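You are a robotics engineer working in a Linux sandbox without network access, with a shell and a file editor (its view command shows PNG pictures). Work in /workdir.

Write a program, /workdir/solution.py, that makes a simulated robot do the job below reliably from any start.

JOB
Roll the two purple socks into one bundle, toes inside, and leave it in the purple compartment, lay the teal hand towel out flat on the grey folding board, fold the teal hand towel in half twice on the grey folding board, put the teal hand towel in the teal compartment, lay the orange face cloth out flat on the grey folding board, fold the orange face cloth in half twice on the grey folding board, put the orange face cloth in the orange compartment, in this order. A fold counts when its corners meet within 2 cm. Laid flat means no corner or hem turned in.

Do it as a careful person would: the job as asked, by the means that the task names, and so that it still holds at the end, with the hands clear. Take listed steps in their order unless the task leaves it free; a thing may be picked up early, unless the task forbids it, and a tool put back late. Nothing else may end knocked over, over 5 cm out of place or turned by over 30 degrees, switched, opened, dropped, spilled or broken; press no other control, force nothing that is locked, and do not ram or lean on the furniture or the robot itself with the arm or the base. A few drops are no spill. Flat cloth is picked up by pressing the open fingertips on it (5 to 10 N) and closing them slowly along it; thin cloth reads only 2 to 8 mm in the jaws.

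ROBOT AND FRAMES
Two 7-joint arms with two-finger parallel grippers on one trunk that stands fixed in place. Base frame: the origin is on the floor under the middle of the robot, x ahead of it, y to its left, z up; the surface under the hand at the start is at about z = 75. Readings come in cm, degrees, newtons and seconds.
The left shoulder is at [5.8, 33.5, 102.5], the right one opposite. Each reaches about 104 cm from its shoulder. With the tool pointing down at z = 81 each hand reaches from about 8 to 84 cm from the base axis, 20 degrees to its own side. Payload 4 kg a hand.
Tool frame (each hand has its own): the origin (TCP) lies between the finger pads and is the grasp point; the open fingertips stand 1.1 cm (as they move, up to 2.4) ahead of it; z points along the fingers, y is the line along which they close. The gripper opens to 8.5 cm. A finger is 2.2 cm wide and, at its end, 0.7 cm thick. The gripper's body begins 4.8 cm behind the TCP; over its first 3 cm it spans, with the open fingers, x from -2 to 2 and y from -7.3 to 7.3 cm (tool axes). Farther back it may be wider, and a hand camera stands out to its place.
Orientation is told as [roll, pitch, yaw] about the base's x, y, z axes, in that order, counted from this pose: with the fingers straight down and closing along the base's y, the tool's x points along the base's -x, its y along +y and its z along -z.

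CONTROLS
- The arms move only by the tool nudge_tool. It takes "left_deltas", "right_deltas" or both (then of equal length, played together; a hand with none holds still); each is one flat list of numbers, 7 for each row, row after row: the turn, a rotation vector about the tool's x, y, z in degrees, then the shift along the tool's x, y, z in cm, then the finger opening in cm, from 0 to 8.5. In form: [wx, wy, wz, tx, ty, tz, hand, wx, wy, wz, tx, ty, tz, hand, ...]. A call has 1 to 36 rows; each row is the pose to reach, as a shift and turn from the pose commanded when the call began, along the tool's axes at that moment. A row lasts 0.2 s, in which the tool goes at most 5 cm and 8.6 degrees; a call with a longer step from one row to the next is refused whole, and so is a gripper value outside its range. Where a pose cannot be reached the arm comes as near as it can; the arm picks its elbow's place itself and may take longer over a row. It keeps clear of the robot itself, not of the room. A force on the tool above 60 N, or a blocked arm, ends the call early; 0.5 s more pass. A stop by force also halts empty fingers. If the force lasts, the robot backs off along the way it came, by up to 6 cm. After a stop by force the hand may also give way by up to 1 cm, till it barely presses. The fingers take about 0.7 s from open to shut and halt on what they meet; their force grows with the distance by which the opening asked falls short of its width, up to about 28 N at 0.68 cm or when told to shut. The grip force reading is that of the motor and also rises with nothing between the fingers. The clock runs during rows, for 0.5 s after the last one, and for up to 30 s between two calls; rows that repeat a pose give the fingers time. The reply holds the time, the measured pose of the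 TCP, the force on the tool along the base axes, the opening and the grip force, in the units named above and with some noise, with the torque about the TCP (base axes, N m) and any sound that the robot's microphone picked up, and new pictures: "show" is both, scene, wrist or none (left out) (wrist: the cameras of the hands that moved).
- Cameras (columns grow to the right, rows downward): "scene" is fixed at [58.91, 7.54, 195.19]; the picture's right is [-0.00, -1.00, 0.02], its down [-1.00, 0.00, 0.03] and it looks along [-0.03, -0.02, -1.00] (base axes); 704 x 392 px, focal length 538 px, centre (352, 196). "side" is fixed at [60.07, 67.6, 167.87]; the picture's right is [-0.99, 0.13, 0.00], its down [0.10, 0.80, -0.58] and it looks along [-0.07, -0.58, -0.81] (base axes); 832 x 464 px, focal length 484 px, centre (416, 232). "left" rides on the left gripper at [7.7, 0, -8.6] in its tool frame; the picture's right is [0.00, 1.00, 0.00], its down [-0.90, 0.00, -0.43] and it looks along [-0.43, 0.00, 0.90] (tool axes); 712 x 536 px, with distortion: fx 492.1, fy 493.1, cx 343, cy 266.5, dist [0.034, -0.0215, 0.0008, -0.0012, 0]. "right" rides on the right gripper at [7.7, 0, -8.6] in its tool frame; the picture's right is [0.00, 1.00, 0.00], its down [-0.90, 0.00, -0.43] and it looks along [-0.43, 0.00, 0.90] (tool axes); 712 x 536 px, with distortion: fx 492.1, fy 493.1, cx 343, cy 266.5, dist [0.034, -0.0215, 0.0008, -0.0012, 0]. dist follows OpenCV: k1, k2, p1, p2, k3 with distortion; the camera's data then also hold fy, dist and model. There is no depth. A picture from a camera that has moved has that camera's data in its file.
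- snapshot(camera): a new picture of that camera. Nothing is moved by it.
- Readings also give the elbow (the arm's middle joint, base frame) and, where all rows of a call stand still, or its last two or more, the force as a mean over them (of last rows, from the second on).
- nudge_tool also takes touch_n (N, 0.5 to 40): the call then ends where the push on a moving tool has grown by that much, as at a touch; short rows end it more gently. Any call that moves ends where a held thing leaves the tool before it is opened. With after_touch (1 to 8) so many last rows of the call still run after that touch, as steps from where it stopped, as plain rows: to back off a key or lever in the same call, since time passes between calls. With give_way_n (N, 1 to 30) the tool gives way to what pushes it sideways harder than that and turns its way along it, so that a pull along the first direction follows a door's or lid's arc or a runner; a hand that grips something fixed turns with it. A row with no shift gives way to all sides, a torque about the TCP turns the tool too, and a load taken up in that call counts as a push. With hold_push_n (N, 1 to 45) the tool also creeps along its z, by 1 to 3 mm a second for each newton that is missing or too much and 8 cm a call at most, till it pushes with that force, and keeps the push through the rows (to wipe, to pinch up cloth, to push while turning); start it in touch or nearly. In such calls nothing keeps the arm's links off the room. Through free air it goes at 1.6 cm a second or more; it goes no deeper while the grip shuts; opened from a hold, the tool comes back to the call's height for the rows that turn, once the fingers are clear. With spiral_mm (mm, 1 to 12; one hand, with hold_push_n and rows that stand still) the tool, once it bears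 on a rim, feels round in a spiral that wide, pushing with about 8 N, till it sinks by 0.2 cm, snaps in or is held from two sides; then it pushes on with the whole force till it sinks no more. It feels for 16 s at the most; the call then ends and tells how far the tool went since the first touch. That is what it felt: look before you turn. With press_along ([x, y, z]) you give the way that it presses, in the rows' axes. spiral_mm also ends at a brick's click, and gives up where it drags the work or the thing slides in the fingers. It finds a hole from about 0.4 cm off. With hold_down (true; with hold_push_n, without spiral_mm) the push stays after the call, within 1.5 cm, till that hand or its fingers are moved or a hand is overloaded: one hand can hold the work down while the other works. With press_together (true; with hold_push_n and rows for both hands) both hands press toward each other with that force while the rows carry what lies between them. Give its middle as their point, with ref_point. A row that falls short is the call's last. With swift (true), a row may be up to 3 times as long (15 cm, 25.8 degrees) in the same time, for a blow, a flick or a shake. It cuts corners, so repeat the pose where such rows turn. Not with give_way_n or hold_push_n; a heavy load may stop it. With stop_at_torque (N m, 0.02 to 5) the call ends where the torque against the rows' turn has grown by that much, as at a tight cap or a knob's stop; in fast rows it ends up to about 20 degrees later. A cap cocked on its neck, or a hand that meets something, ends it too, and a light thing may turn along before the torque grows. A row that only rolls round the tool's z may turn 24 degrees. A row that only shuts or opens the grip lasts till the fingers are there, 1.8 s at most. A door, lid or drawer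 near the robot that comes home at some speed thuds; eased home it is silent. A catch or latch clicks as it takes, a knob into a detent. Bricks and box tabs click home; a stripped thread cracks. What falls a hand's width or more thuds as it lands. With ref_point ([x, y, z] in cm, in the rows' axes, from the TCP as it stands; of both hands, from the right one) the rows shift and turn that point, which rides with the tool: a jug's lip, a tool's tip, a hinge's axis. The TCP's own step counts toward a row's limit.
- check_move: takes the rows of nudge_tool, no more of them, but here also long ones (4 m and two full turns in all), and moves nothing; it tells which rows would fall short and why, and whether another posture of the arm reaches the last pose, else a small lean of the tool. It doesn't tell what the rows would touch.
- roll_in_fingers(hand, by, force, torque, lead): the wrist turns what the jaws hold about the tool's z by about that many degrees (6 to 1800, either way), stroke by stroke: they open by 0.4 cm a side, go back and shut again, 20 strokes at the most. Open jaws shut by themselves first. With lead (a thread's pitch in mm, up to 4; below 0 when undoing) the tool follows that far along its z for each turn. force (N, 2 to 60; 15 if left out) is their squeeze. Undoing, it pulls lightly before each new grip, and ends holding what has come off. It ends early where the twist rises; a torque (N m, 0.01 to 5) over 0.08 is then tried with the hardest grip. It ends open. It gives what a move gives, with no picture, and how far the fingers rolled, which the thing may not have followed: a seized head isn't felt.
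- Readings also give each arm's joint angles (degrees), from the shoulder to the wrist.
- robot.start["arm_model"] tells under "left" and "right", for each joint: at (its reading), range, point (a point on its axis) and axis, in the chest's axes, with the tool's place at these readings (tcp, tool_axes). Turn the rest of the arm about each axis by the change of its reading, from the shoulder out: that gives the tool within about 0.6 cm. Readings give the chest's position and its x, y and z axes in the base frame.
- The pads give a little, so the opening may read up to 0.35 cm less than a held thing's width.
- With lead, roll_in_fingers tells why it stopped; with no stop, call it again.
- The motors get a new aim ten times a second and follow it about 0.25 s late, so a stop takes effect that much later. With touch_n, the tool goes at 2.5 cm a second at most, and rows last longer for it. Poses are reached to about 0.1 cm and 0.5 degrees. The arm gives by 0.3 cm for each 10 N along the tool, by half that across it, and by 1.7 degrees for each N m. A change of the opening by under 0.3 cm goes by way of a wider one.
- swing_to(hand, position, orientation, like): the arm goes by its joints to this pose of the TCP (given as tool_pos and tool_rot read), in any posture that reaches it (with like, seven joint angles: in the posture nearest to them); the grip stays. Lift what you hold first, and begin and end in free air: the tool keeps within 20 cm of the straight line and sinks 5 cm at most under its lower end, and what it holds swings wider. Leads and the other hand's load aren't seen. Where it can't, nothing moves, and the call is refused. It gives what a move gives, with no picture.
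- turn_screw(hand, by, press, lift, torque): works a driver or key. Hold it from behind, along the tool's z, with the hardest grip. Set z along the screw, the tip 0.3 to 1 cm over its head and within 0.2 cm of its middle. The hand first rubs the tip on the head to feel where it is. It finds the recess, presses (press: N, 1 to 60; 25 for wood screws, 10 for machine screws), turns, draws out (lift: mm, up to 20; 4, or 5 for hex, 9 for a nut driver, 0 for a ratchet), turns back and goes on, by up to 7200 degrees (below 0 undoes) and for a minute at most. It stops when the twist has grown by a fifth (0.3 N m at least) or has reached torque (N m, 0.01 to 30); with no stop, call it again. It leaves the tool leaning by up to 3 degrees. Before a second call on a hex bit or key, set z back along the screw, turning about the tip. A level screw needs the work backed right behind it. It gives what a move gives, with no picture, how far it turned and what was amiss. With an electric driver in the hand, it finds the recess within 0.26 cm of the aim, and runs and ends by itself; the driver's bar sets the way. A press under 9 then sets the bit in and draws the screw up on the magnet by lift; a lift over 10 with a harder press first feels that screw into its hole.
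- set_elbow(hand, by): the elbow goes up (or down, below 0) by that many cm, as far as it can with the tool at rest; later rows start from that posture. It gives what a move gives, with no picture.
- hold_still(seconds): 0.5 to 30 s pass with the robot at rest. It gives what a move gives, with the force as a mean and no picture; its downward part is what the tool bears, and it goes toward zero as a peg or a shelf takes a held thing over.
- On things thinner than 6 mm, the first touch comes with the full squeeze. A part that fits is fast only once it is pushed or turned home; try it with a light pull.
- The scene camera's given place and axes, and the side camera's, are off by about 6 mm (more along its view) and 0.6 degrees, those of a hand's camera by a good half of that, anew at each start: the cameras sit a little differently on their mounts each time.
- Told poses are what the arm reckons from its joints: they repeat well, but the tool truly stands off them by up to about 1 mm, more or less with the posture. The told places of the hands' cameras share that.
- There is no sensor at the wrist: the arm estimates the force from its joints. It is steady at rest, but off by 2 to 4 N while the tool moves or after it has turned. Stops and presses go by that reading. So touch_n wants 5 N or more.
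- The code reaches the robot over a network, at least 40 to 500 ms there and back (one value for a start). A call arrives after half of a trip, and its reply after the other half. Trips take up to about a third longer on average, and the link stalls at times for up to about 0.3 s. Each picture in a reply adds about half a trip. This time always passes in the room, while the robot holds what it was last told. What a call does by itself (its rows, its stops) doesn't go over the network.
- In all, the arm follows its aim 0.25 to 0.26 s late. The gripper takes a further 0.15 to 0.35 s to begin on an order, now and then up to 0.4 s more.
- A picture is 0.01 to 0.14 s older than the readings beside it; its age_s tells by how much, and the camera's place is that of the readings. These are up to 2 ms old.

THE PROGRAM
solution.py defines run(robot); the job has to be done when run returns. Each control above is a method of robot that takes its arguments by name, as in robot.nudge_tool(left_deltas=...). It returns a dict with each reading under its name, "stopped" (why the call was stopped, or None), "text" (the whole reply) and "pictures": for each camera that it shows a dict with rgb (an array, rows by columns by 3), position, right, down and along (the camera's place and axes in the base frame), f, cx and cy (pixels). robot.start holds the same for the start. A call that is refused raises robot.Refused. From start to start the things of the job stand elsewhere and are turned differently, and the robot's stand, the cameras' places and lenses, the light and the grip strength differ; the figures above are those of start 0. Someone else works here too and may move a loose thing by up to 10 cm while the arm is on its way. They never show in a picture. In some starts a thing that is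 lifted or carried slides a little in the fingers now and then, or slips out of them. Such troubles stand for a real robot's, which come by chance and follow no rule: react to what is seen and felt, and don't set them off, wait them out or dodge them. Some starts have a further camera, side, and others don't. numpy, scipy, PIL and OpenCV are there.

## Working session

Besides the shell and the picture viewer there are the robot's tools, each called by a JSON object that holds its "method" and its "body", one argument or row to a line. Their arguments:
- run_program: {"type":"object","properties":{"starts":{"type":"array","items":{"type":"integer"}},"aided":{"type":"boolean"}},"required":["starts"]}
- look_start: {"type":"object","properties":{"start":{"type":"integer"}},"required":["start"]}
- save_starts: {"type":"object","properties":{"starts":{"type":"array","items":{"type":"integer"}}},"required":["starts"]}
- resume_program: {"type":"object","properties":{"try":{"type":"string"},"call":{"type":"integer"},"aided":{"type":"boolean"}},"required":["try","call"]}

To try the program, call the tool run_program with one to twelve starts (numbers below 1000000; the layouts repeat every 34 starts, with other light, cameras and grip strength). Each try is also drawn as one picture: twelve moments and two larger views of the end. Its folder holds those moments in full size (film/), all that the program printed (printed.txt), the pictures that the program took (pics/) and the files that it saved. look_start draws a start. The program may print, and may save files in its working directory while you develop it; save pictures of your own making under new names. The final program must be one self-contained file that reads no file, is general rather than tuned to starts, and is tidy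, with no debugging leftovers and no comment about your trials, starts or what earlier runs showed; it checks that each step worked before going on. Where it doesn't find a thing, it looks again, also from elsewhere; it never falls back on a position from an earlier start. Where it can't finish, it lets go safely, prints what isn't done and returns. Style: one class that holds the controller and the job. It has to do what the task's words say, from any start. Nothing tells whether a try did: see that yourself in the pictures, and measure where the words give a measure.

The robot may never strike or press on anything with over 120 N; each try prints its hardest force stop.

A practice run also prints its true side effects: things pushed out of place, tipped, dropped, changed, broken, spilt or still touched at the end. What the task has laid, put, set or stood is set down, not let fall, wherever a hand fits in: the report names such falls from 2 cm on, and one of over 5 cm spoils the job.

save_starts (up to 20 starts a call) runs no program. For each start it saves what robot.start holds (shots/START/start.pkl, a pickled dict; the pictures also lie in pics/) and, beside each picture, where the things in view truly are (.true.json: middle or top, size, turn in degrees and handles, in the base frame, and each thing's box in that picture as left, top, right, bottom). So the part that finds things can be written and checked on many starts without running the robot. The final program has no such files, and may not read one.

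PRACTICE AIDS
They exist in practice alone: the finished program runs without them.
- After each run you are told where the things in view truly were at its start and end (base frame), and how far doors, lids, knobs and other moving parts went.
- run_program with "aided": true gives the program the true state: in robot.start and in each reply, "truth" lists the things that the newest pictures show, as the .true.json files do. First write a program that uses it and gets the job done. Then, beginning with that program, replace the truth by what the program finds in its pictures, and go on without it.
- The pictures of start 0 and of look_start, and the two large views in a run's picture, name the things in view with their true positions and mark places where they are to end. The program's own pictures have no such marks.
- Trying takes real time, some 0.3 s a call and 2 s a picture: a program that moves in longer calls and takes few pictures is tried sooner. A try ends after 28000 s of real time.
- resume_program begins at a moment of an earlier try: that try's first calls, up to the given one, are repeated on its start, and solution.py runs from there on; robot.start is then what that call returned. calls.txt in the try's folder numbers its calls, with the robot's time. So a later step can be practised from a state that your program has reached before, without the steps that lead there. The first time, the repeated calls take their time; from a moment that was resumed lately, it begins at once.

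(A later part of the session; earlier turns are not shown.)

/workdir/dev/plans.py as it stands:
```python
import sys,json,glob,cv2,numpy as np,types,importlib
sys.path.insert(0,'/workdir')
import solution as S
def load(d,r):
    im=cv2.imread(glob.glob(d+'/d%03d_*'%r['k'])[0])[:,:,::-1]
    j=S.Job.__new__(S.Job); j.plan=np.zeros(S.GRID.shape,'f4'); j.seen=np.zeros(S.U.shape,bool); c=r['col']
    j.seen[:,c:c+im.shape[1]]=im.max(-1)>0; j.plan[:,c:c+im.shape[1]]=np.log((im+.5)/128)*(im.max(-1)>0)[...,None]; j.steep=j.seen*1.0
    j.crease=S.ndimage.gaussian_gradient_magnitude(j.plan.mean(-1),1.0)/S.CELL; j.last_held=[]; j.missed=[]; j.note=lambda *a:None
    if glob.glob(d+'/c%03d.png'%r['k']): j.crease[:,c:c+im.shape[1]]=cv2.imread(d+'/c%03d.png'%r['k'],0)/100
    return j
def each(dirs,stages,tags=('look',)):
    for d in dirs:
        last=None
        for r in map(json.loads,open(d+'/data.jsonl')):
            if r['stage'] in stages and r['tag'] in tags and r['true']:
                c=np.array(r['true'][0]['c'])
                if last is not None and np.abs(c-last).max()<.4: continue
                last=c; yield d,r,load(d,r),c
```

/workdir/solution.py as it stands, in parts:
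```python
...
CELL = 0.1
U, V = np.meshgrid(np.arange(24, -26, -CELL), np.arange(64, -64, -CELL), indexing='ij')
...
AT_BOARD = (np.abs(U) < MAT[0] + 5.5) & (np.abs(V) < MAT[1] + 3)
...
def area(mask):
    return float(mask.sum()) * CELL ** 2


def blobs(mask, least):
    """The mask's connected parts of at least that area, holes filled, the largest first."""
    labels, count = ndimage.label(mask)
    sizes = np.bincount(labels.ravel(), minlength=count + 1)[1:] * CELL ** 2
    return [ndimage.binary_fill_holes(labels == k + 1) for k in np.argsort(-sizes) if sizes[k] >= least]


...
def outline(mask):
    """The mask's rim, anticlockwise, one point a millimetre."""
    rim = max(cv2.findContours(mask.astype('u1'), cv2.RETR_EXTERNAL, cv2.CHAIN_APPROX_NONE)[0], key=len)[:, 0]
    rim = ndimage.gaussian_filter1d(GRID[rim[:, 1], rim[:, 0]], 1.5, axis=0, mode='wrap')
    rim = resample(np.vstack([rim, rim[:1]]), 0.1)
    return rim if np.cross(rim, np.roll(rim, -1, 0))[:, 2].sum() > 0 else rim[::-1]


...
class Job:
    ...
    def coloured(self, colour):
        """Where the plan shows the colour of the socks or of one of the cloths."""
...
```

```bash
cd /workdir/dev; cat > t_stack.py <<'E'
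from plans import *
from solution import *
ims=[]
for d in sorted(glob.glob('/workdir/runs/%s_start*'%sys.argv[1])):
    R=[r for r in map(json.loads,open(d+'/data.jsonl')) if 'col' in r]
    S=[r for r in R if r['stage']=='stack']; W=[r for r in R if r['stage']=='sstow']
    a=blobs(load(d,S[0]).coloured('purple')&AT_BOARD,120); b=blobs(load(d,S[-1]).coloured('purple')&AT_BOARD,120)
    lower=min(a,key=lambda m:U[m].mean()); away=ndimage.distance_transform_edt(~lower)*CELL*b[0]
    o=[d[-2:],len(S),[round(area(m)) for m in a],[round(area(m)) for m in b],'away %.1f'%away.max()]
    for r in W:
        j=load(d,r); m=j.coloured('purple')&(AT_BOARD if r is not W[-1] else ~AT_BOARD); p=blobs(m,20)
        if p and r is not W[-1]: o+=[round(area(p[0])),np.round(cv2.minAreaRect(outline(p[0])[:,:2].astype('f4'))[1],1)]
        ims.append(cv2.resize(cv2.imread(glob.glob(d+'/d%03d_*'%r['k'])[0]),(324,300)))
    ims.append(cv2.resize(cv2.imread(glob.glob(d+'/d%03d_*'%S[-1]['k'])[0]),(324,300)))
    print(*o)
while len(ims)%6: ims.append(ims[0]*0)
cv2.imwrite('/workdir/pics/m.jpg',np.vstack([np.hstack(ims[i:i+6]) for i in range(0,min(len(ims),18),6)]))
E
python3 t_stack.py 011
```

```text
40 2 [350, 348] [401] away 2.6 114 [10.7 13.5]
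41 2 [344, 344] [367] away 1.6 92 [ 9.9 11.4]
42 2 [348, 347] [384] away 1.9 99 [11.4 10.5]
43 2 [346, 346] [375] away 1.5 106 [11.8 10.7]
44 2 [349, 348] [405] away 2.8 105 [ 9.8 13.6]
45 2 [346, 345] [393] away 2.3 101 [ 9.9 12.4]
46 2 [348, 347] [393] away 2.3 105 [10.4 12. ]
47 2 [350, 349] [404] away 2.6 111 [ 9.9 13.4]
48 2 [346, 346] [379] away 2.0 100 [10.5 12.4]
49 2 [349, 348] [387] away 2.2
52 2 [348, 346] [402] away 2.3 119 [12.6 12.8]
53 2 [348, 346] [397] away 2.4 128 [11.3 13.4]
```

View /workdir/pics/m.jpg

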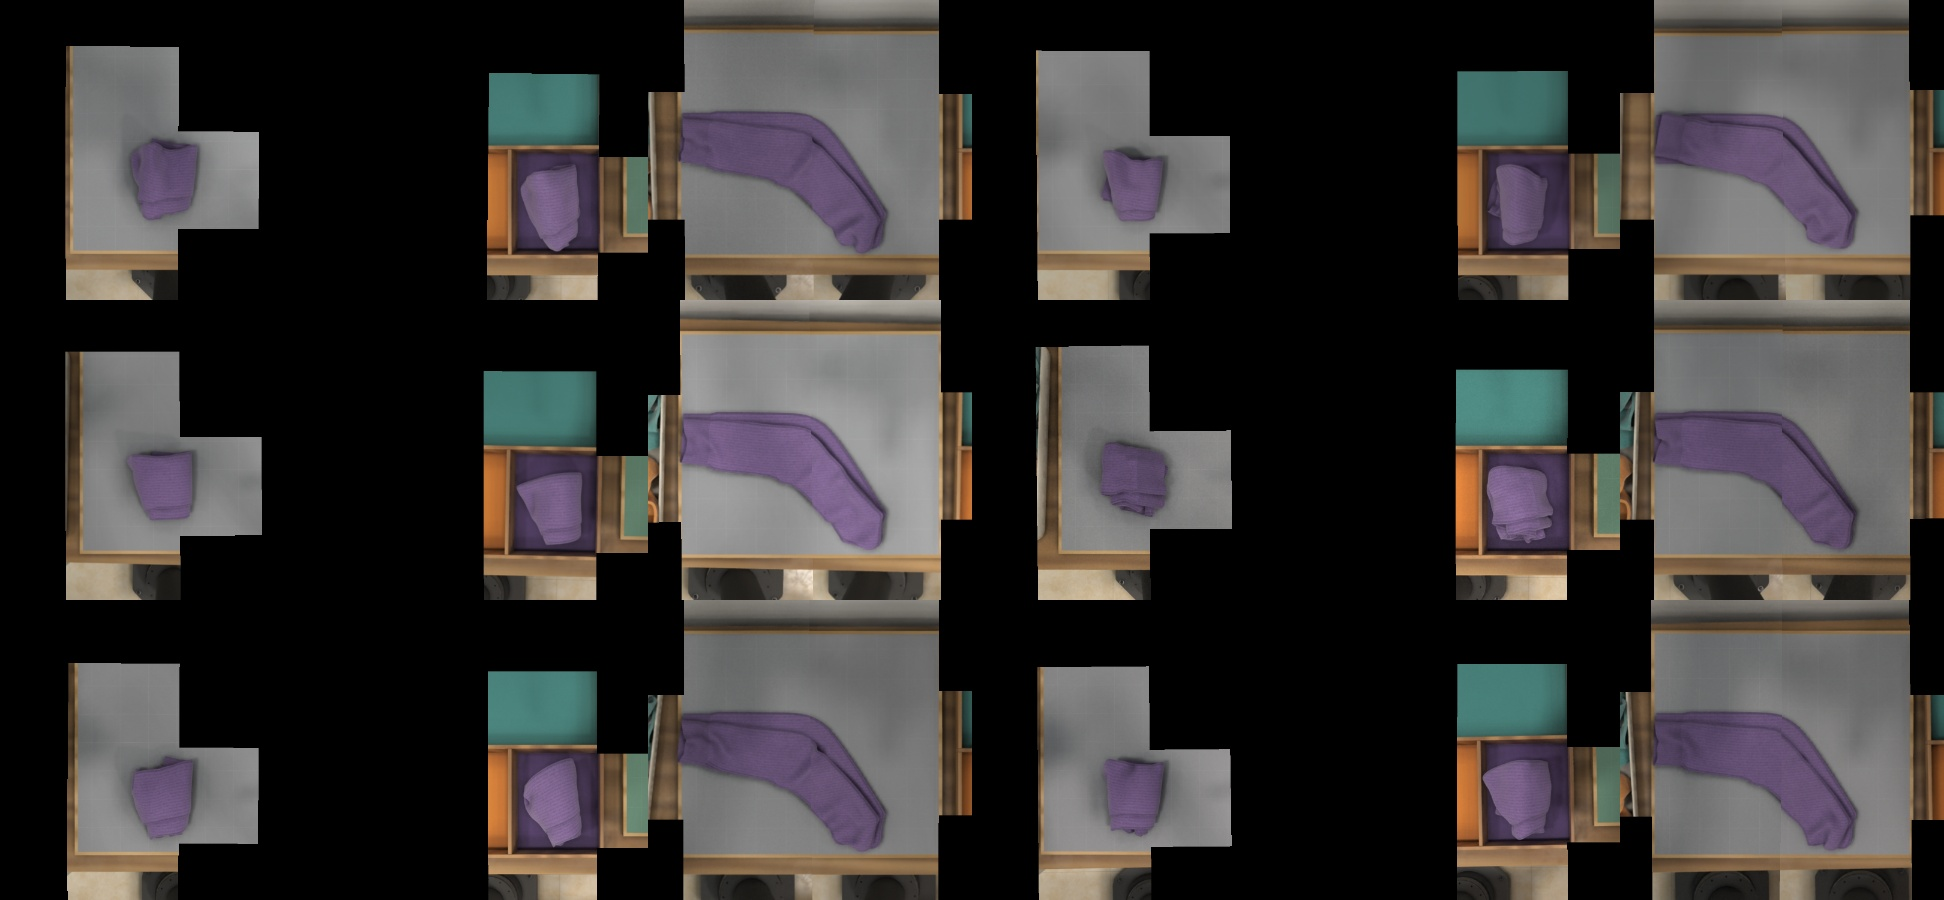

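```bash
cd /workdir/dev; wc -l a_head.py b_arm.py c_see.py d_socks.py e_cloth.py f_fold.py g_job.py dev.py e8.py e10.py; cat a_head.py b_arm.py
```

```text
  148 a_head.py
  193 b_arm.py
  265 c_see.py
  114 d_socks.py
  210 e_cloth.py
  197 f_fold.py
   36 g_job.py
   73 dev.py
   31 e8.py
   78 e10.py
 1345 total
"""Roll a pair of socks, fold two cloths and sort all three into their compartments.

All places are in the folding board's frame: the origin on the middle of its top,
u away from the robot, v to the left, z up, in cm.
"""
import re

import cv2
import numpy as np
from scipy import ndimage, optimize
from scipy.spatial.transform import Rotation

HANDS = ('left', 'right')
SIDE = {'left': 1, 'right': -1}
OPEN = 8.5
UP = np.array([0.0, 0.0, 1.0])
DOWN = np.diag([-1.0, 1.0, -1.0])
CAMERA = np.array([7.7, 0.0, -8.6])
CAMERA_AIM = np.array([-0.43, 0.0, 0.903])
POSTURE = (0, 35, -20, 80, 0, 70)

MAT = (18.5, 21.45)
BACK = 19.6
FLOOR = -0.7
CLOTH_SIZE = {'teal': (39.5, 24.5), 'orange': (24.5, 24.5)}
DRAG_OUT, DRAG_BACK = (0, 0.15, 0.4, 1), (0, 0.05, 0.45, 1)
HAND_HULL = ((0, 5.0, -6, 1.5), (0, -5.0, -6, 1.5), (7.7, 0, -9, 3.5), (0, 0, -14, 5.0), (0, 0, -31, 6.5))

CELL = 0.1
U, V = np.meshgrid(np.arange(24, -26, -CELL), np.arange(64, -64, -CELL), indexing='ij')
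GRID = np.stack([U, V, 0 * U], -1)
ON_MAT = (np.abs(U) < MAT[0] - 0.6) & (np.abs(V) < MAT[1] - 0.6)
AT_BOARD = (np.abs(U) < MAT[0] + 5.5) & (np.abs(V) < MAT[1] + 3)


class GaveUp(Exception):
    pass


def vec(*values):
    return np.array(values, float)


def at(point, z):
    return vec(point[0], point[1], z)


def length(v):
    return float(np.linalg.norm(v))


def unit(v):
    return v / max(length(v), 1e-9)


def way(degrees):
    return vec(np.cos(np.radians(degrees)), np.sin(np.radians(degrees)), 0)


def heading(v):
    return float(np.degrees(np.arctan2(v[1], v[0])))


def wrap(degrees, around=0.0, period=360.0):
    return (degrees - around + period / 2) % period - period / 2 + around


def turn(axis, degrees):
    return Rotation.from_rotvec(unit(axis) * np.radians(degrees)).as_matrix()


def tilt(toward, degrees):
    """The turn that makes downward fingers point toward a heading."""
    return turn(way(toward - 90), degrees)


def attitude(yaw, lean=0.0, toward=0.0):
    return tilt(toward, lean) @ turn(UP, yaw) @ DOWN


def angle_between(a, b):
    return float(np.degrees(Rotation.from_matrix(a.T @ b).magnitude()))


def tip_ahead(opening):
    return 2.4 - 1.3 * (opening / OPEN) ** 2


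def over(tip, axes, opening):
    """The TCP that puts the fingertips' middle over tip and their lowest edge at its height."""
    low = 1.0 * abs(axes[2, 0]) + (opening / 2 + 0.6) * abs(axes[2, 1])
    return tip + low * UP - tip_ahead(opening) * axes[:, 2]


def cell(points):
    """The plan's rows and columns at these points."""
    return tuple(np.clip(np.round((GRID[0, 0, k] - points[..., k]) / CELL).astype(int), 0, U.shape[k] - 1) for k in (0, 1))


def disc(radius):
    size = 2 * round(radius / CELL) + 1
    return cv2.getStructuringElement(cv2.MORPH_ELLIPSE, (size, size))


def morph(mask, how, radius):
    return cv2.morphologyEx(mask.astype('u1'), how, disc(radius)) > 0


def area(mask):
    return float(mask.sum()) * CELL ** 2


def blobs(mask, least):
    """The mask's connected parts of at least that area, holes filled, the largest first."""
    labels, count = ndimage.label(mask)
    sizes = np.bincount(labels.ravel(), minlength=count + 1)[1:] * CELL ** 2
    return [ndimage.binary_fill_holes(labels == k + 1) for k in np.argsort(-sizes) if sizes[k] >= least]


def resample(line, step):
    run = np.r_[0, np.cumsum(np.linalg.norm(np.diff(line, axis=0), axis=1))]
    return np.stack([np.interp(np.arange(0, run[-1], step), run, column) for column in line.T], -1)


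def outline(mask):
    """The mask's rim, anticlockwise, one point a millimetre."""
    rim = max(cv2.findContours(mask.astype('u1'), cv2.RETR_EXTERNAL, cv2.CHAIN_APPROX_NONE)[0], key=len)[:, 0]
    rim = ndimage.gaussian_filter1d(GRID[rim[:, 1], rim[:, 0]], 1.5, axis=0, mode='wrap')
    rim = resample(np.vstack([rim, rim[:1]]), 0.1)
    return rim if np.cross(rim, np.roll(rim, -1, 0))[:, 2].sum() > 0 else rim[::-1]


def box(mask):
    """The corners of a roughly oblong mask: near left, near right, far right, far left."""
    rim = outline(mask)
    yaw = wrap(cv2.minAreaRect(rim[:, :2].astype('f4'))[2], 0, 90)
    return np.array([rim[np.argmax(rim @ way(yaw + a))] + 0.15 * way(yaw + a) for a in (135, 225, 315, 45)])


def facing(corners, k):
    """The two directions in which an oblong's near corner k faces: toward the robot and to the side."""
    return np.array([unit(corners[:2].sum(0) - corners[2:].sum(0)), unit(corners[[k, 3 - k]].sum(0) - corners[[1 - k, 2 + k]].sum(0))])


def widest(points):
    return float(np.linalg.norm(points[:, None] - points, axis=-1).max())



class Job:
    def __init__(self, robot):
        self.robot = robot
        self.state = dict(robot.start)
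        self.grip = {hand: OPEN for hand in HANDS}
        self.origin, self.axes = np.zeros(3), np.eye(3)
        self.mount = {hand: np.zeros(6) for hand in HANDS}
        self.white = {}
        self.bins = {}
        self.last_held, self.missed = [], []

    # Arms

    def pos(self, hand):
        return self.axes.T @ (vec(*self.state[hand + '_tool_pos']) - self.origin)

    def rot(self, hand):
        told = Rotation.from_euler('xyz', self.state[hand + '_tool_rot'], degrees=True)
        return self.axes.T @ told.as_matrix() @ DOWN

    def tip(self, hand):
        return self.pos(hand) + tip_ahead(self.grip[hand]) * self.rot(hand)[:, 2]

    def holds(self, hand):
        return self.grip[hand] == 0 and self.state[hand + '_opening'] > 0.09

    def local(self, *point):
        return self.axes.T @ (vec(*point) - self.origin)

    def shoulder(self, hand):
        return self.local(6.0, 33.5 * SIDE[hand], 102.5)

    def nearer_hand(self, *points):
        return min(HANDS, key=lambda hand: max(length(p - self.shoulder(hand)) for p in points))

    def wrist_yaw(self, hand, yaw, period=360.0):
        """The yaw that equals this one and lies in the middle of what the wrist can turn."""
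        middle = 150 if period == 360 else 75
        return wrap(yaw, middle * SIDE[hand] - heading(self.axes[:, 0]), period)

    def reaches(self, hand, point, axes):
        """Whether the arm gets there: elbow up, wrist neither straight nor at its stop, hand clear of the wall."""
        if any(point[0] + axes[0] @ ball[:3] + ball[3] > BACK for ball in HAND_HULL):
            return False
        arm = point - 31.0 * axes[:, 2] - self.shoulder(hand)
        span = length(arm)
        if not 30 < span < 71.5 or length(arm - 42 * UP) < 37:
            return False
        along = arm / span
        rise = unit(UP - along * along[2])
        bend = np.arccos((span ** 2 + 31.4 ** 2 - 42.1 ** 2) / (2 * span * 31.4))
        forearm = along * np.cos(bend) - rise * np.sin(bend)
        beneath = -along * np.sin(bend) - rise * np.cos(bend)
        return forearm @ axes[:, 2] > -0.3 and beneath @ axes[:, 2] > 0.2

    def fit(self, hand, tip, axes, opening=0.0):
        """A pose with the fingertips at tip, leaning only as far from axes as the arm's reach demands."""
        outward = heading(tip - self.shoulder(hand))
        for lean in range(0, 64, 2):
            leans = [turn(axes[:, 1], s * lean) for s in (1, -1)] + [tilt(outward, s * max(lean - 8, 0)) for s in (1, -1)]
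            for option in leans:
                pose = over(tip, option @ axes, opening), option @ axes
                if self.reaches(hand, *pose):
                    return pose
        axes = tilt(outward, 50) @ axes
        return over(tip, axes, opening), axes

    def call(self, name, **args):
        reply = getattr(self.robot, name)(**args)
        self.state.update(reply, pictures=reply.get('pictures') or {})
        return reply

    def move(self, paths, step=4.6, spin=8.2, show=None, retries=3, **options):
        """Take the hands through their waypoints (position, axes, opening; None or nothing keeps one)."""
        now = {h: (self.pos(h), self.rot(h), self.grip[h]) for h in paths}
        base, rows = dict(now), {h: [] for h in paths}
        for k in range(max(map(len, paths.values()))):
            goal, count = {}, 1
            for h, path in paths.items():
                given = (tuple(path[k]) if k < len(path) else ()) + (None,) * 3
                goal[h] = tuple(old if new is None else new for old, new in zip(now[h], given))
                count = max(count, length(goal[h][0] - now[h][0]) / step, angle_between(now[h][1], goal[h][1]) / spin)
            count = int(np.ceil(count - 1e-6))
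            for h in paths:
                (p0, r0, g0), (p1, r1, g1) = now[h], goal[h]
                swing = Rotation.from_matrix(r0.T @ r1).as_rotvec()
                for f in np.arange(1, count + 1) / count:
                    rows[h].append((p0 + f * (p1 - p0), r0 @ Rotation.from_rotvec(f * swing).as_matrix(), g0 + f * (g1 - g0)))
            now = goal
        total, first = len(next(iter(rows.values()))), 0
        while first < total:
            last = first + 1
            while last < min(total, first + 36) and all(angle_between(base[h][1], rows[h][last][1]) < 170 for h in paths):
                last += 1
            args = dict(options, show=show) if show and last == total else dict(options)
            for h in paths:
                p0, r0, _ = base[h]
                flat = []
                for p, r, g in rows[h][first:last]:
                    flat += [*Rotation.from_matrix(r0.T @ r).as_rotvec(degrees=True), *(r0.T @ (p - p0)), np.clip(g, 0, OPEN)]
                args[h + '_deltas'] = [round(float(x), 4) for x in flat]
                base[h] = rows[h][last - 1]
                self.grip[h] = base[h][2]
            stopped = self.call('nudge_tool', **args)['stopped']
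            if stopped:
                row = re.search(r'row (\d+)', stopped)
                done = min(first + int(row.group(1)), last) - 1 if row else first
                for h in paths:
                    self.grip[h] = rows[h][done][2]
                if 'left the tool' not in stopped or not retries:
                    return False
                rest = {h: rows[h][done:] for h in paths}
                if 'hold_push_n' in options:
                    rest = {h: [(at(p, self.pos(h)[2]), r, g) for p, r, g in rest[h]] for h in paths}
                return self.move(rest, step * 1.02, spin * 1.02, show, retries - 1, **options)
            if any(length(self.pos(h) - base[h][0]) > 2.5 for h in paths):
                return False
            first = last
        return True

    def swing(self, hand, point, axes):
        """Go by the joints to a pose, in the posture that leaves the arm the most room."""
        world = self.axes @ axes
        yaw = wrap(heading(world[:, 1]) - 90, 150 * SIDE[hand])
        try:
            self.call('swing_to', hand=hand, position=(self.axes @ point + self.origin).tolist(),
                      orientation=Rotation.from_matrix(world @ DOWN).as_euler('xyz', degrees=True).tolist(),
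                      like=[*POSTURE, 150 - yaw * SIDE[hand]])
        except self.robot.Refused:
            return False
        return True

    def wound_up(self, hand):
        joints = self.state[hand + '_joint angles']
        yaw = wrap(heading((self.axes @ self.rot(hand))[:, 1]) - 90, 150 * SIDE[hand])
        return (abs(joints[2] - POSTURE[2]) > 55 or abs(joints[4]) > 80 or joints[5] < 0
                or abs(joints[6] + yaw * SIDE[hand] - 150) > 130)

    def travel(self, poses, clear=11.0, show=None):
        """Bring empty hands to these poses (position, axes, opening), passing well above the table."""
        paths = {}
        for h, (point, axes, opening) in poses.items():
            here, held = self.pos(h), self.rot(h)
            start, end = at(here, max(here[2], clear)), at(point, max(point[2], clear))
            yaws = [self.wrist_yaw(h, heading(r[:, 1]) - 90) for r in (held, axes)]
            half = (yaws[1] - yaws[0]) / 2
            one, other = turn(UP, half) @ held, turn(UP, -half) @ axes
            upright = Rotation.from_matrix([one, other]).mean().as_matrix()
            aim = unit(held[:, 2] + axes[:, 2])
            normal = np.cross(upright[:, 2], aim)
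            midway = turn(normal + 1e-9, np.degrees(np.arcsin(min(length(normal), 1)))) @ upright
            paths[h] = [(start,), ((start + end) / 2, midway, opening), (end, axes), (point,), ()]
        arrived = self.move(paths, step=9, spin=17, swift=True, show=show)
        astray = [h for h in poses if self.wound_up(h) or length(self.pos(h) - poses[h][0]) > 1
                  or angle_between(self.rot(h), poses[h][1]) > 4]
        if astray or not arrived:
            for h in astray:
                if self.pos(h)[2] < clear + 4:
                    self.move({h: [(at(self.pos(h), clear + 4),)]})
                self.swing(h, at(poses[h][0], max(poses[h][0][2], clear + 4)), poses[h][1])
            arrived = self.move({h: [poses[h], ()] for h in poses}, show=show)
        return arrived

    def pinch(self, grips, watch=None, push=7.5):
        """Press the open fingertips on cloth and close them; grips: tip, axes, opening and a shift while closing.

        With watch (colour, mask) it first looks whether the thing still lies as it was seen.
        """
        poses = {h: self.fit(h, tip, axes, width) for h, (tip, axes, width, _) in grips.items()}
        if not self.travel({h: (p + 7 * UP, r, grips[h][2]) for h, (p, r) in poses.items()}, show='wrist' if watch else None):
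            return False
        if watch and self.moved(list(grips), *watch):
            return False
        if not self.move({h: [(p + 2 * UP,), (p + 0.9 * UP,), (p + 0.3 * UP,)] for h, (p, r) in poses.items()}, step=3):
            return False
        paths = {}
        for h, (_, _, width, shift) in grips.items():
            shift = shift if length(shift) else 0.35 * poses[h][1][:, 0]
            closing = [(self.pos(h) + f * shift, None, (1 - f) * width) for f in np.arange(1, 8) / 7]
            paths[h] = [()] * 4 + closing + [()] * 2
        self.move(paths, hold_push_n=push, show='wrist')
        return all(self.holds(h) for h in grips)

    def let_go(self, hands, width=3.0, shift=0 * UP, away=0 * UP):
        """Open while shifting, slide off and rise."""
        paths = {}
        for h in hands:
            p = self.pos(h) + shift
            paths[h] = [(p - shift / 2, None, width / 2), (p, None, width), (), (), (p + away + 0.6 * UP,), (p + 1.2 * away + 3 * UP,),
                        (p + 1.2 * away + 6 * UP,)]
        self.move(paths, step=3)
```

```bash
cd /workdir/dev; cat c_see.py d_socks.py
```

```text
    # Pictures

    def camera(self, name, corrected=True):
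        """A camera's last picture with its place and axes (right, down, along) in the board's frame."""
        picture = self.state['pictures'][name]
        axes = self.axes.T @ np.stack([picture[k] for k in ('right', 'down', 'along')], 1)
        place = self.local(*picture['position'])
        if corrected and name in self.mount:
            place, axes = self.remounted(place, axes, self.mount[name])
        return picture, place, axes

    @staticmethod
    def remounted(place, axes, error):
        return place + axes @ error[:3], axes @ Rotation.from_rotvec(error[3:], degrees=True).as_matrix()

    def sample(self, name, points, corrected=True):
        """What a camera shows at these points: log colour, and how steeply each is seen (0 where it isn't)."""
        picture, place, axes = self.camera(name, corrected)
        rays = (points - place).astype('f4')
        x, y, depth = np.moveaxis(rays @ axes.astype('f4'), -1, 0)
        x, y = (np.clip(k / np.maximum(depth, 1e-3), -3, 3) for k in (x, y))
        r2 = x * x + y * y
        seen = (depth > 1) & (r2 < 2.5)
        if name in HANDS:
            seen &= (y < 0.09) | (np.abs(x) < 0.27) & (self.grip[name] > 8)
        if 'dist' in picture:
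            k1, k2, p1, p2, k3 = map(float, picture['dist'])
            q = 1 + r2 * (k1 + r2 * (k2 + r2 * k3))
            x, y = x * q + 2 * p1 * x * y + p2 * (r2 + 2 * x * x), y * q + p1 * (r2 + 2 * y * y) + 2 * p2 * x * y
        col, row = picture['cx'] + picture['f'] * x, picture['cy'] + picture.get('fy', picture['f']) * y
        height, width = picture['rgb'].shape[:2]
        seen &= (col > 1) & (col < width - 2) & (row > 1) & (row < height - 2)
        smooth = cv2.GaussianBlur(picture['rgb'].astype('f4'), (0, 0), 0.7)
        colour = np.log(cv2.remap(smooth, col.astype('f4'), row.astype('f4'), cv2.INTER_LINEAR) + 4)
        return colour - self.white.get(name, 0), seen * -rays[..., 2] / np.linalg.norm(rays, axis=-1)

    def chart(self, cameras, z, anew=True):
        """Join the cameras' last pictures into one plan of the table at height z, with the mat's grey as zero."""
        if anew:
            self.plan, self.steep, self.crease = np.zeros(GRID.shape, 'f4'), np.zeros(U.shape, 'f4'), np.zeros(U.shape, 'f4')
        for name in cameras:
            colour, steep = self.sample(name, GRID + z * UP)
            better, both = steep > self.steep, (np.minimum(steep, self.steep) > 0.7)
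            if area(both) > 50:
                colour += np.median(self.plan[both] - colour[both])
            self.plan[better] = colour[better]
            self.crease[better] = ndimage.gaussian_gradient_magnitude(colour.mean(-1), 1.0)[better] / CELL
            self.steep = np.maximum(self.steep, steep)
        self.seen = self.steep > 0

    def tints(self):
        r, g, b = np.moveaxis(cv2.GaussianBlur(self.plan, (0, 0), 0.8), -1, 0)
        return r - g, b - g, g

    def coloured(self, colour):
        """Where the plan shows the colour of the socks or of one of the cloths."""
        red, blue, light = self.tints()
        if colour == 'purple':
            mask = (red + blue > 0.3) & (red > 0.05) & (blue > 0.12)
        elif colour == 'orange':
            mask = (red - blue > np.where(ON_MAT, 0.5, 0.8)) & (red > 0.2)
        else:
            mask = (red < -0.2) & (blue > -0.25)
        mask = morph(mask & self.seen & (light > -2.2), cv2.MORPH_OPEN, 0.15)
        if colour == 'teal' and mask.any():
            total, weight = (cv2.blur(k.astype('f4'), (41, 41)) for k in (light * mask, mask))
            mask |= morph(mask, cv2.MORPH_CLOSE, 1.5) & (light > total / (weight + 1e-6) + 0.12)
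        return mask

    def eye(self, hand, target, height):
        """A pose from which the hand's camera looks at target, from straight above if the arm reaches."""
        target, yaw = at(target, 0), 90 * SIDE[hand]
        outward = heading(target - self.shoulder(hand))
        for lean in sorted(range(-30, 66, 3), key=abs):
            axes = tilt(outward, lean) @ attitude(yaw, 25.5, -yaw)
            point = target - axes @ (height * CAMERA_AIM + CAMERA)
            if self.reaches(hand, point, axes):
                break
        return point, axes, OPEN

    def park(self, hand):
        return self.eye(hand, vec(np.clip(self.local(52, 0, 0)[0], -12, 0), 33 * SIDE[hand]), 38)

    def look(self, z, targets=(vec(-2, 18), vec(-2, -18)), height=39.0):
        """Chart the board with both hands' cameras."""
        self.travel({h: self.eye(h, target, height) for h, target in zip(HANDS, targets)}, show='wrist')
        self.need_pictures(HANDS)
        self.chart(HANDS, z)

    def look_at(self, hand, target, z, height=36.0, anew=True):
        """Chart a place with one hand's camera; the other hand makes room."""
        poses = {h: self.eye(h, target, height) if h == hand else self.park(h) for h in HANDS}
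        self.travel(poses, show='wrist')
        self.need_pictures([hand])
        self.chart([hand], z, anew)

    def need_pictures(self, cameras):
        pictures = dict(self.state.get('pictures') or {})
        for name in cameras:
            if name not in pictures:
                pictures.update(self.call('snapshot', camera=name)['pictures'])
        self.state['pictures'] = pictures

    def moved(self, hands, colour, mask):
        """Whether the hands' cameras show a thing to lie otherwise than in mask."""
        self.need_pictures(hands)
        self.chart(hands, 0.6)
        near = np.zeros(U.shape, bool)
        for h in hands:
            near |= np.linalg.norm(GRID - at(self.tip(h), 0), axis=-1) < 8
        return area(morph((self.coloured(colour) != mask) & near & self.seen, cv2.MORPH_OPEN, 0.8)) > 6

    # Finding the board and the compartments

    def survey(self):
        for hand in HANDS:
            if self.wound_up(hand):
                self.swing(hand, self.pos(hand), self.rot(hand))
        self.state['pictures'] = self.robot.start['pictures']
        if not self.spot_board():
            for hand in HANDS:
                self.swing(hand, vec(38, 48 * SIDE[hand], 108), attitude(45 * SIDE[hand]))
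            self.state['pictures'] = {}
            self.need_pictures(self.robot.start['pictures'])
            if not self.spot_board():
                raise GaveUp('the folding board was not found')
        self.touch_board()
        self.calibrate()

    def spot_board(self):
        """Find roughly, by the fixed cameras, a grey oblong with purple on it and wood round it."""
        x, y = np.meshgrid(np.arange(0, 130, 0.5), np.arange(-110, 130, 0.5), indexing='ij')
        fixed = [name for name in self.state['pictures'] if name not in HANDS]
        warm, purple = np.zeros(x.shape, 'f4'), np.zeros(x.shape, 'f4')
        for name in fixed:
            colour, steep = self.sample(name, np.stack([x, y, 0 * x + 76], -1))
            r, g, b = np.moveaxis(colour, -1, 0)
            warm += (r - b > 0.2) * (steep > 0) / len(fixed)
            purple += (r + b - 2 * g > 0.3) * (b > g) * (steep > 0) / len(fixed)
        best = (0.0,)
        dx, dy = np.meshgrid(*[np.arange(-32, 32.1, 0.5)] * 2, indexing='ij')
        for yaw in range(-88, 90, 2):
            c, s, _ = way(yaw)
            out = np.maximum(np.abs(dx * c + dy * s) - MAT[0], np.abs(dy * c - dx * s) - MAT[1]) + 0.5
            ring, brim, inside = ((k / k.sum()).astype('f4') for k in ((out > 0) & (out < 2.5), (out <= 0) & (out > -2.5), out <= 0))
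            score = cv2.filter2D(warm, -1, ring - brim - inside) + cv2.filter2D(purple, -1, inside)
            k = np.unravel_index(np.argmax(score), score.shape)
            best = max(best, (float(score[k]), x[k], y[k], yaw))
        self.spot_score = best[0]
        if best[0] < 0.45:
            return False
        self.origin, self.axes = vec(best[1], best[2], 76), turn(UP, best[3])
        for name in fixed:
            self.balance(name)
        self.chart(fixed[:1], 0)
        return True

    def balance(self, name):
        """Take the colour in which a camera shows the mat as its white."""
        self.white.pop(name, None)
        colour, steep = self.sample(name, GRID[::5, ::5])
        r, g, b = np.moveaxis(colour, -1, 0)
        grey = ON_MAT[::5, ::5] & (steep > 0) & (np.abs(r + b - 2 * g) < 0.15) & (r - b < 0.15) & (g > 4)
        if grey.sum() > 50:
            self.white[name] = np.median(colour[grey], 0)

    def touch_board(self):
        """Feel the board's height on a bare spot."""
        bare = ndimage.distance_transform_edt(ON_MAT & ~self.coloured('purple')) * CELL
        hand = self.nearer_hand(0 * UP)
        spot = GRID.reshape(-1, 3)[np.argmax(np.minimum(bare, 5) - 0.01 * np.linalg.norm(GRID - self.shoulder(hand), axis=-1))]
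        point, axes = self.fit(hand, spot + 2.5 * UP, attitude(90 * SIDE[hand]))
        self.travel({h: (point + 2 * UP, axes, 0) if h == hand else self.park(h) for h in HANDS})
        self.move({hand: [(point,), (), ()]})
        if not self.move({hand: [(point - 6 * UP,)]}, step=0.3, touch_n=7):
            self.move({hand: [()] * 4}, hold_push_n=5)
            self.origin[2] += (self.pos(hand) - over(0 * UP, self.rot(hand), 0))[2]

    def mat_edges(self, hand):
        """Rays, in the camera's axes, to the mat's edges: for each edge its normal and the rays."""
        _, place, axes = self.camera(hand, False)
        across, found = np.arange(-3, 3.01, 0.05), []
        for k in range(4):
            normal, along = way(90 * k), way(90 * k + 90)
            feet = MAT[k % 2] * normal + np.arange(3 - MAT[1 - k % 2], MAT[1 - k % 2] - 3, 0.5)[:, None] * along
            colour, steep = self.sample(hand, feet[:, None] + across[:, None] * normal, False)
            warmth = ndimage.gaussian_filter1d(colour[..., 0] - colour[..., 2], 1.0, axis=1)
            points = []
            for foot, profile, seen in zip(feet, warmth, steep > 0):
                i = np.argmax(profile > 0.28)
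                if 12 < i < len(across) - 8 and seen[i - 12:i + 8].all() and np.abs(profile[i - 12:i - 6]).max() < 0.1:
                    points.append(foot + np.interp(0.28, profile[i - 1:i + 1], across[i - 1:i + 1]) * normal)
            if len(points) > 8:
                found.append((hand, place, axes, k, (np.array(points) - place) @ axes))
        return found

    def calibrate(self):
        """Fit the board's place and the mounting errors of the hands' cameras to the mat's edges in several views."""
        edges = []
        for view in range(3):
            if view == 0:
                poses = {h: self.eye(h, vec(-2, 16 * SIDE[h]), 39) for h in HANDS}
            else:
                poses = {h: (*self.fit(h, vec((-1, -12)[view - 1], 17 * SIDE[h], 18), attitude((180, 20)[view - 1] * SIDE[h]), OPEN), OPEN)
                         for h in HANDS}
            self.travel(poses, show='wrist')
            self.need_pictures(HANDS)
            for h in HANDS:
                if view == 0:
                    self.balance(h)
                edges += self.mat_edges(h)
        if len({edge[3] for edge in edges}) < 4:
            raise GaveUp('the edges of the folding board were not found')

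        def misfit(x):
            parts = [np.r_[8 * (x[3:5] - MAT), x[5:]] * 0.28]
            for hand, place, axes, k, rays in edges:
                place, axes = self.remounted(place, axes, x[5:11] if hand == 'left' else x[11:])
                rays = rays @ axes.T
                hits = place - rays * place[2] / rays[:, 2:]
                parts.append((hits - at(x, 0)) @ way(90 * k + x[2]) - x[3 + k % 2])
            return np.concatenate(parts)

        self.fitted = optimize.least_squares(misfit, np.r_[0, 0, 0, MAT, np.zeros(12)], loss='soft_l1', f_scale=0.08)
        x = self.fitted.x
        self.mount = {'left': x[5:11], 'right': x[11:]}
        self.origin, self.axes = self.origin + self.axes @ at(x, 0), self.axes @ turn(UP, x[2])

    def compartments(self):
        """The floors of the three compartments in the plan, by colour."""
        red, blue, light = self.tints()
        floors = {'purple': (red + blue > 0.35) & (blue > 0.15), 'teal': (red < -0.3) & (blue > -0.25),
                  'orange': (red - blue > 1.0)}
        found = {}
        for colour, mask in floors.items():
            for part in blobs(morph(mask & self.seen & ~AT_BOARD, cv2.MORPH_OPEN, 0.5), 100):
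                _, size, _ = cv2.minAreaRect(outline(part)[:, :2].astype('f4'))
                if area(part) > 0.8 * size[0] * size[1]:
                    found.setdefault(colour, []).append(box(part))
        return found

    def find_sorter(self):
        """Find the three compartments that lie side by side: by a fixed camera or a hand's, then from close by."""
        def side_by_side():
            found = self.compartments()
            for purple in found.get('purple', []):
                near = {c: min(found[c], key=lambda k: length(k.mean(0) - purple.mean(0))) for c in found}
                if len(near) == 3 and all(length(k.mean(0) - purple.mean(0)) < 24 for k in near.values()):
                    return near
            return None

        self.need_pictures(['scene'])
        self.balance('scene')
        self.chart(['scene'], FLOOR)
        rough = side_by_side()
        places = [(np.min(list(rough.values()), (0, 1)) + np.max(list(rough.values()), (0, 1))) / 2] if rough else []
        for place in places + [vec(0, -42, 0), vec(0, 42, 0)]:
            hand = self.nearer_hand(place)
            for u in (-8.5, 8.5):
                self.look_at(hand, place + vec(u, 2 * SIDE[hand], 0), FLOOR, 40, anew=u < 0)
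            self.bins = side_by_side() or rough
            if self.bins:
                return
        raise GaveUp('the compartments were not found')

    # Socks

    @staticmethod
    def sock_ends(mask):
        """The toe and the cuff of a sock: for each the middle of the end and the direction into the sock."""
        points, ends = GRID[mask][::3], []
        end = points.mean(0)
        for _ in range(2):
            end = points[np.argmax(np.linalg.norm(points - end, axis=1))]
            near = points[np.linalg.norm(points - end, axis=1) < 17]
            inward = unit(near.mean(0) - end)
            for _ in range(5):
                depth = (near - end) @ inward
                first, second = (near[np.abs(depth - k) < 1.5].mean(0) for k in (6, 12))
                inward = unit(second - first)
            depth = (near - first) @ inward
            ends.append((np.sum(depth < depth.min() + 2), first + depth.min() * inward, inward))
        return [end[1:] for end in sorted(ends, key=lambda end: end[0])]

    def stack_socks(self):
        """Lay the farther sock on the nearer one; gives the toe end and the heading of the foot."""
        for _ in range(5):
            self.look(0.3)
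            purple = self.coloured('purple')
            socks = blobs(purple & AT_BOARD, 120)
            if not socks:
                continue
            if len(socks) == 1:
                toe, _ = self.sock_ends(socks[0])
                return toe[0], heading(toe[1])
            lower, upper = sorted(socks[:2], key=lambda mask: U[mask].mean())
            carry = GRID[lower].mean(0) - GRID[upper].mean(0)
            moves = []
            for source, goal, depth in zip(self.sock_ends(upper), self.sock_ends(lower), (5.5, 2.5)):
                aside = 2.6 * np.sign(np.cross(source[1], carry)[2])
                places = [end + depth * inward + aside * np.cross(UP, inward) for end, inward in (source, goal)]
                moves.append((*places, heading(source[1]), wrap(heading(goal[1]) - heading(source[1]))))
            moves = dict(zip(HANDS, sorted(moves, key=lambda m: -m[0][1])))
            grips = {h: (at(source, 0.3), attitude(self.wrist_yaw(h, along + 90, 180)), 2.5, 0 * UP)
                     for h, (source, _, along, _) in moves.items()}
            if self.pinch(grips, ('purple', purple)):
                paths = {}
                for h, (_, goal, _, twist) in moves.items():
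                    axes = turn(UP, twist) @ grips[h][1]
                    paths[h] = [(self.pos(h) + 4 * UP,), self.fit(h, at(goal, 4.2), axes), self.fit(h, at(goal, 1.0), axes)]
                self.move(paths, step=2.5)
            self.let_go(HANDS)
        raise GaveUp('the socks could not be laid on each other')

    def roll_socks(self, rear, course):
        """Turn the toe end over and over toward the cuffs; gives the bundle's place and the heading of the last turn."""
        hand = 'left' if way(course)[1] > 0 else 'right'
        anchor, turns = vec(np.clip(self.local(56, 0, 0)[0], -9, -4), -6 * SIDE[hand], 0), 0
        for _ in range(14):
            def square(course, lean=0.0):
                return attitude(course + 90 * SIDE[hand], lean, course + 180)

            view = at(rear + 4 * way(course) + 1.5 * way(course + 90 * SIDE[hand]), 15)
            self.travel({h: (*self.fit(h, view, square(course)), OPEN) if h == hand else self.park(h) for h in HANDS}, show='wrist')
            self.need_pictures([hand])
            self.chart([hand], 0.8)
            socks = blobs(self.coloured('purple') & AT_BOARD, 20)
            if not socks:
                self.look(0.8)
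                socks = blobs(self.coloured('purple') & AT_BOARD, 20)
                if not socks:
                    break
            points, ahead, across = GRID[socks[0]], way(course), way(course + 90)
            near = points[np.linalg.norm(points - rear, axis=1) < 6 + max(6, np.linalg.norm(points - rear, axis=1).min())] - rear
            depth = near @ ahead
            rear = rear + np.percentile(depth, 1) * ahead + (near[depth < np.percentile(depth, 1) + 3] @ across).mean() * across
            reach, width = 4.5 + 0.5 * turns, min(4.5 + 0.4 * turns, 7.5)
            hinge = rear + reach * ahead
            onward = (np.abs(np.linalg.norm(points - hinge, axis=1) - 7) < 1) & ((points - hinge) @ ahead > 2)
            if np.percentile((points - rear) @ ahead, 99) < reach + 4:
                return points.mean(0), course
            bend = np.clip(wrap(heading(points[onward].mean(0) - hinge) - course), -25, 25) if onward.sum() > 100 else 0.0
            if not self.pinch({hand: (rear + (width / 2 - 1) * ahead, square(course), width, 0 * UP)}, push=6):
                self.let_go([hand])
                continue
            back = -np.clip((hinge - anchor) @ ahead, 0, reach) * ahead if abs(course) < 80 else 0 * UP
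            held, hinge, onto = self.tip(hand) + back, hinge + back, way(course + bend)
            self.move({hand: [(self.pos(hand) + back + 1.2 * UP,),
                              self.fit(hand, at(0.6 * held + 0.4 * hinge, 0.6 * reach), square(course)),
                              self.fit(hand, at(hinge + 0.5 * onto, reach - 0.5), square(course + bend / 2, 8)),
                              self.fit(hand, at(hinge + (reach - 2) * onto, 0.5 + 0.3 * turns), square(course + bend, 15)), ()]}, step=2)
            self.let_go([hand], self.state[hand + '_opening'] + 2, 0.25 * UP, 3 * onto)
            rear, course, turns = hinge, course + bend, turns + 1
        raise GaveUp('the socks could not be rolled up')

    def stow_socks(self, place, course):
        """Carry the bundle to its compartment and set it down on its loose end."""
        goal = self.bins['purple'].mean(0)
        for _ in range(4):
            hand = self.nearer_hand(place, goal)
            self.look_at(hand, place, 2.0, 32)
            purple = self.coloured('purple')
            parts = blobs(purple & AT_BOARD, 20)
            if not parts:
                continue
            place = GRID[parts[0]].mean(0)
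            yaw = self.wrist_yaw(hand, course + 90, 180)
            if not self.pinch({hand: (at(place, 0.3), attitude(yaw), OPEN, 0 * UP)}, push=5):
                self.let_go([hand], OPEN)
                continue
            twist = wrap(90 - course, 0, 180)
            axes, trail = attitude(yaw + twist), way(course + twist)
            self.move({hand: [(self.pos(hand) + 8 * UP,), self.fit(hand, at(goal + 4 * trail, 8), axes),
                              self.fit(hand, at(goal + 2.5 * trail, 3.5), axes), self.fit(hand, at(goal, FLOOR + 0.4), axes), ()]}, step=3)
            self.let_go([hand], 7.0)
            self.look_at(hand, goal + vec(0, 4 * SIDE[hand], 0), 0.5, 30)
            return
        raise GaveUp('the sock bundle could not be put in its compartment')
```

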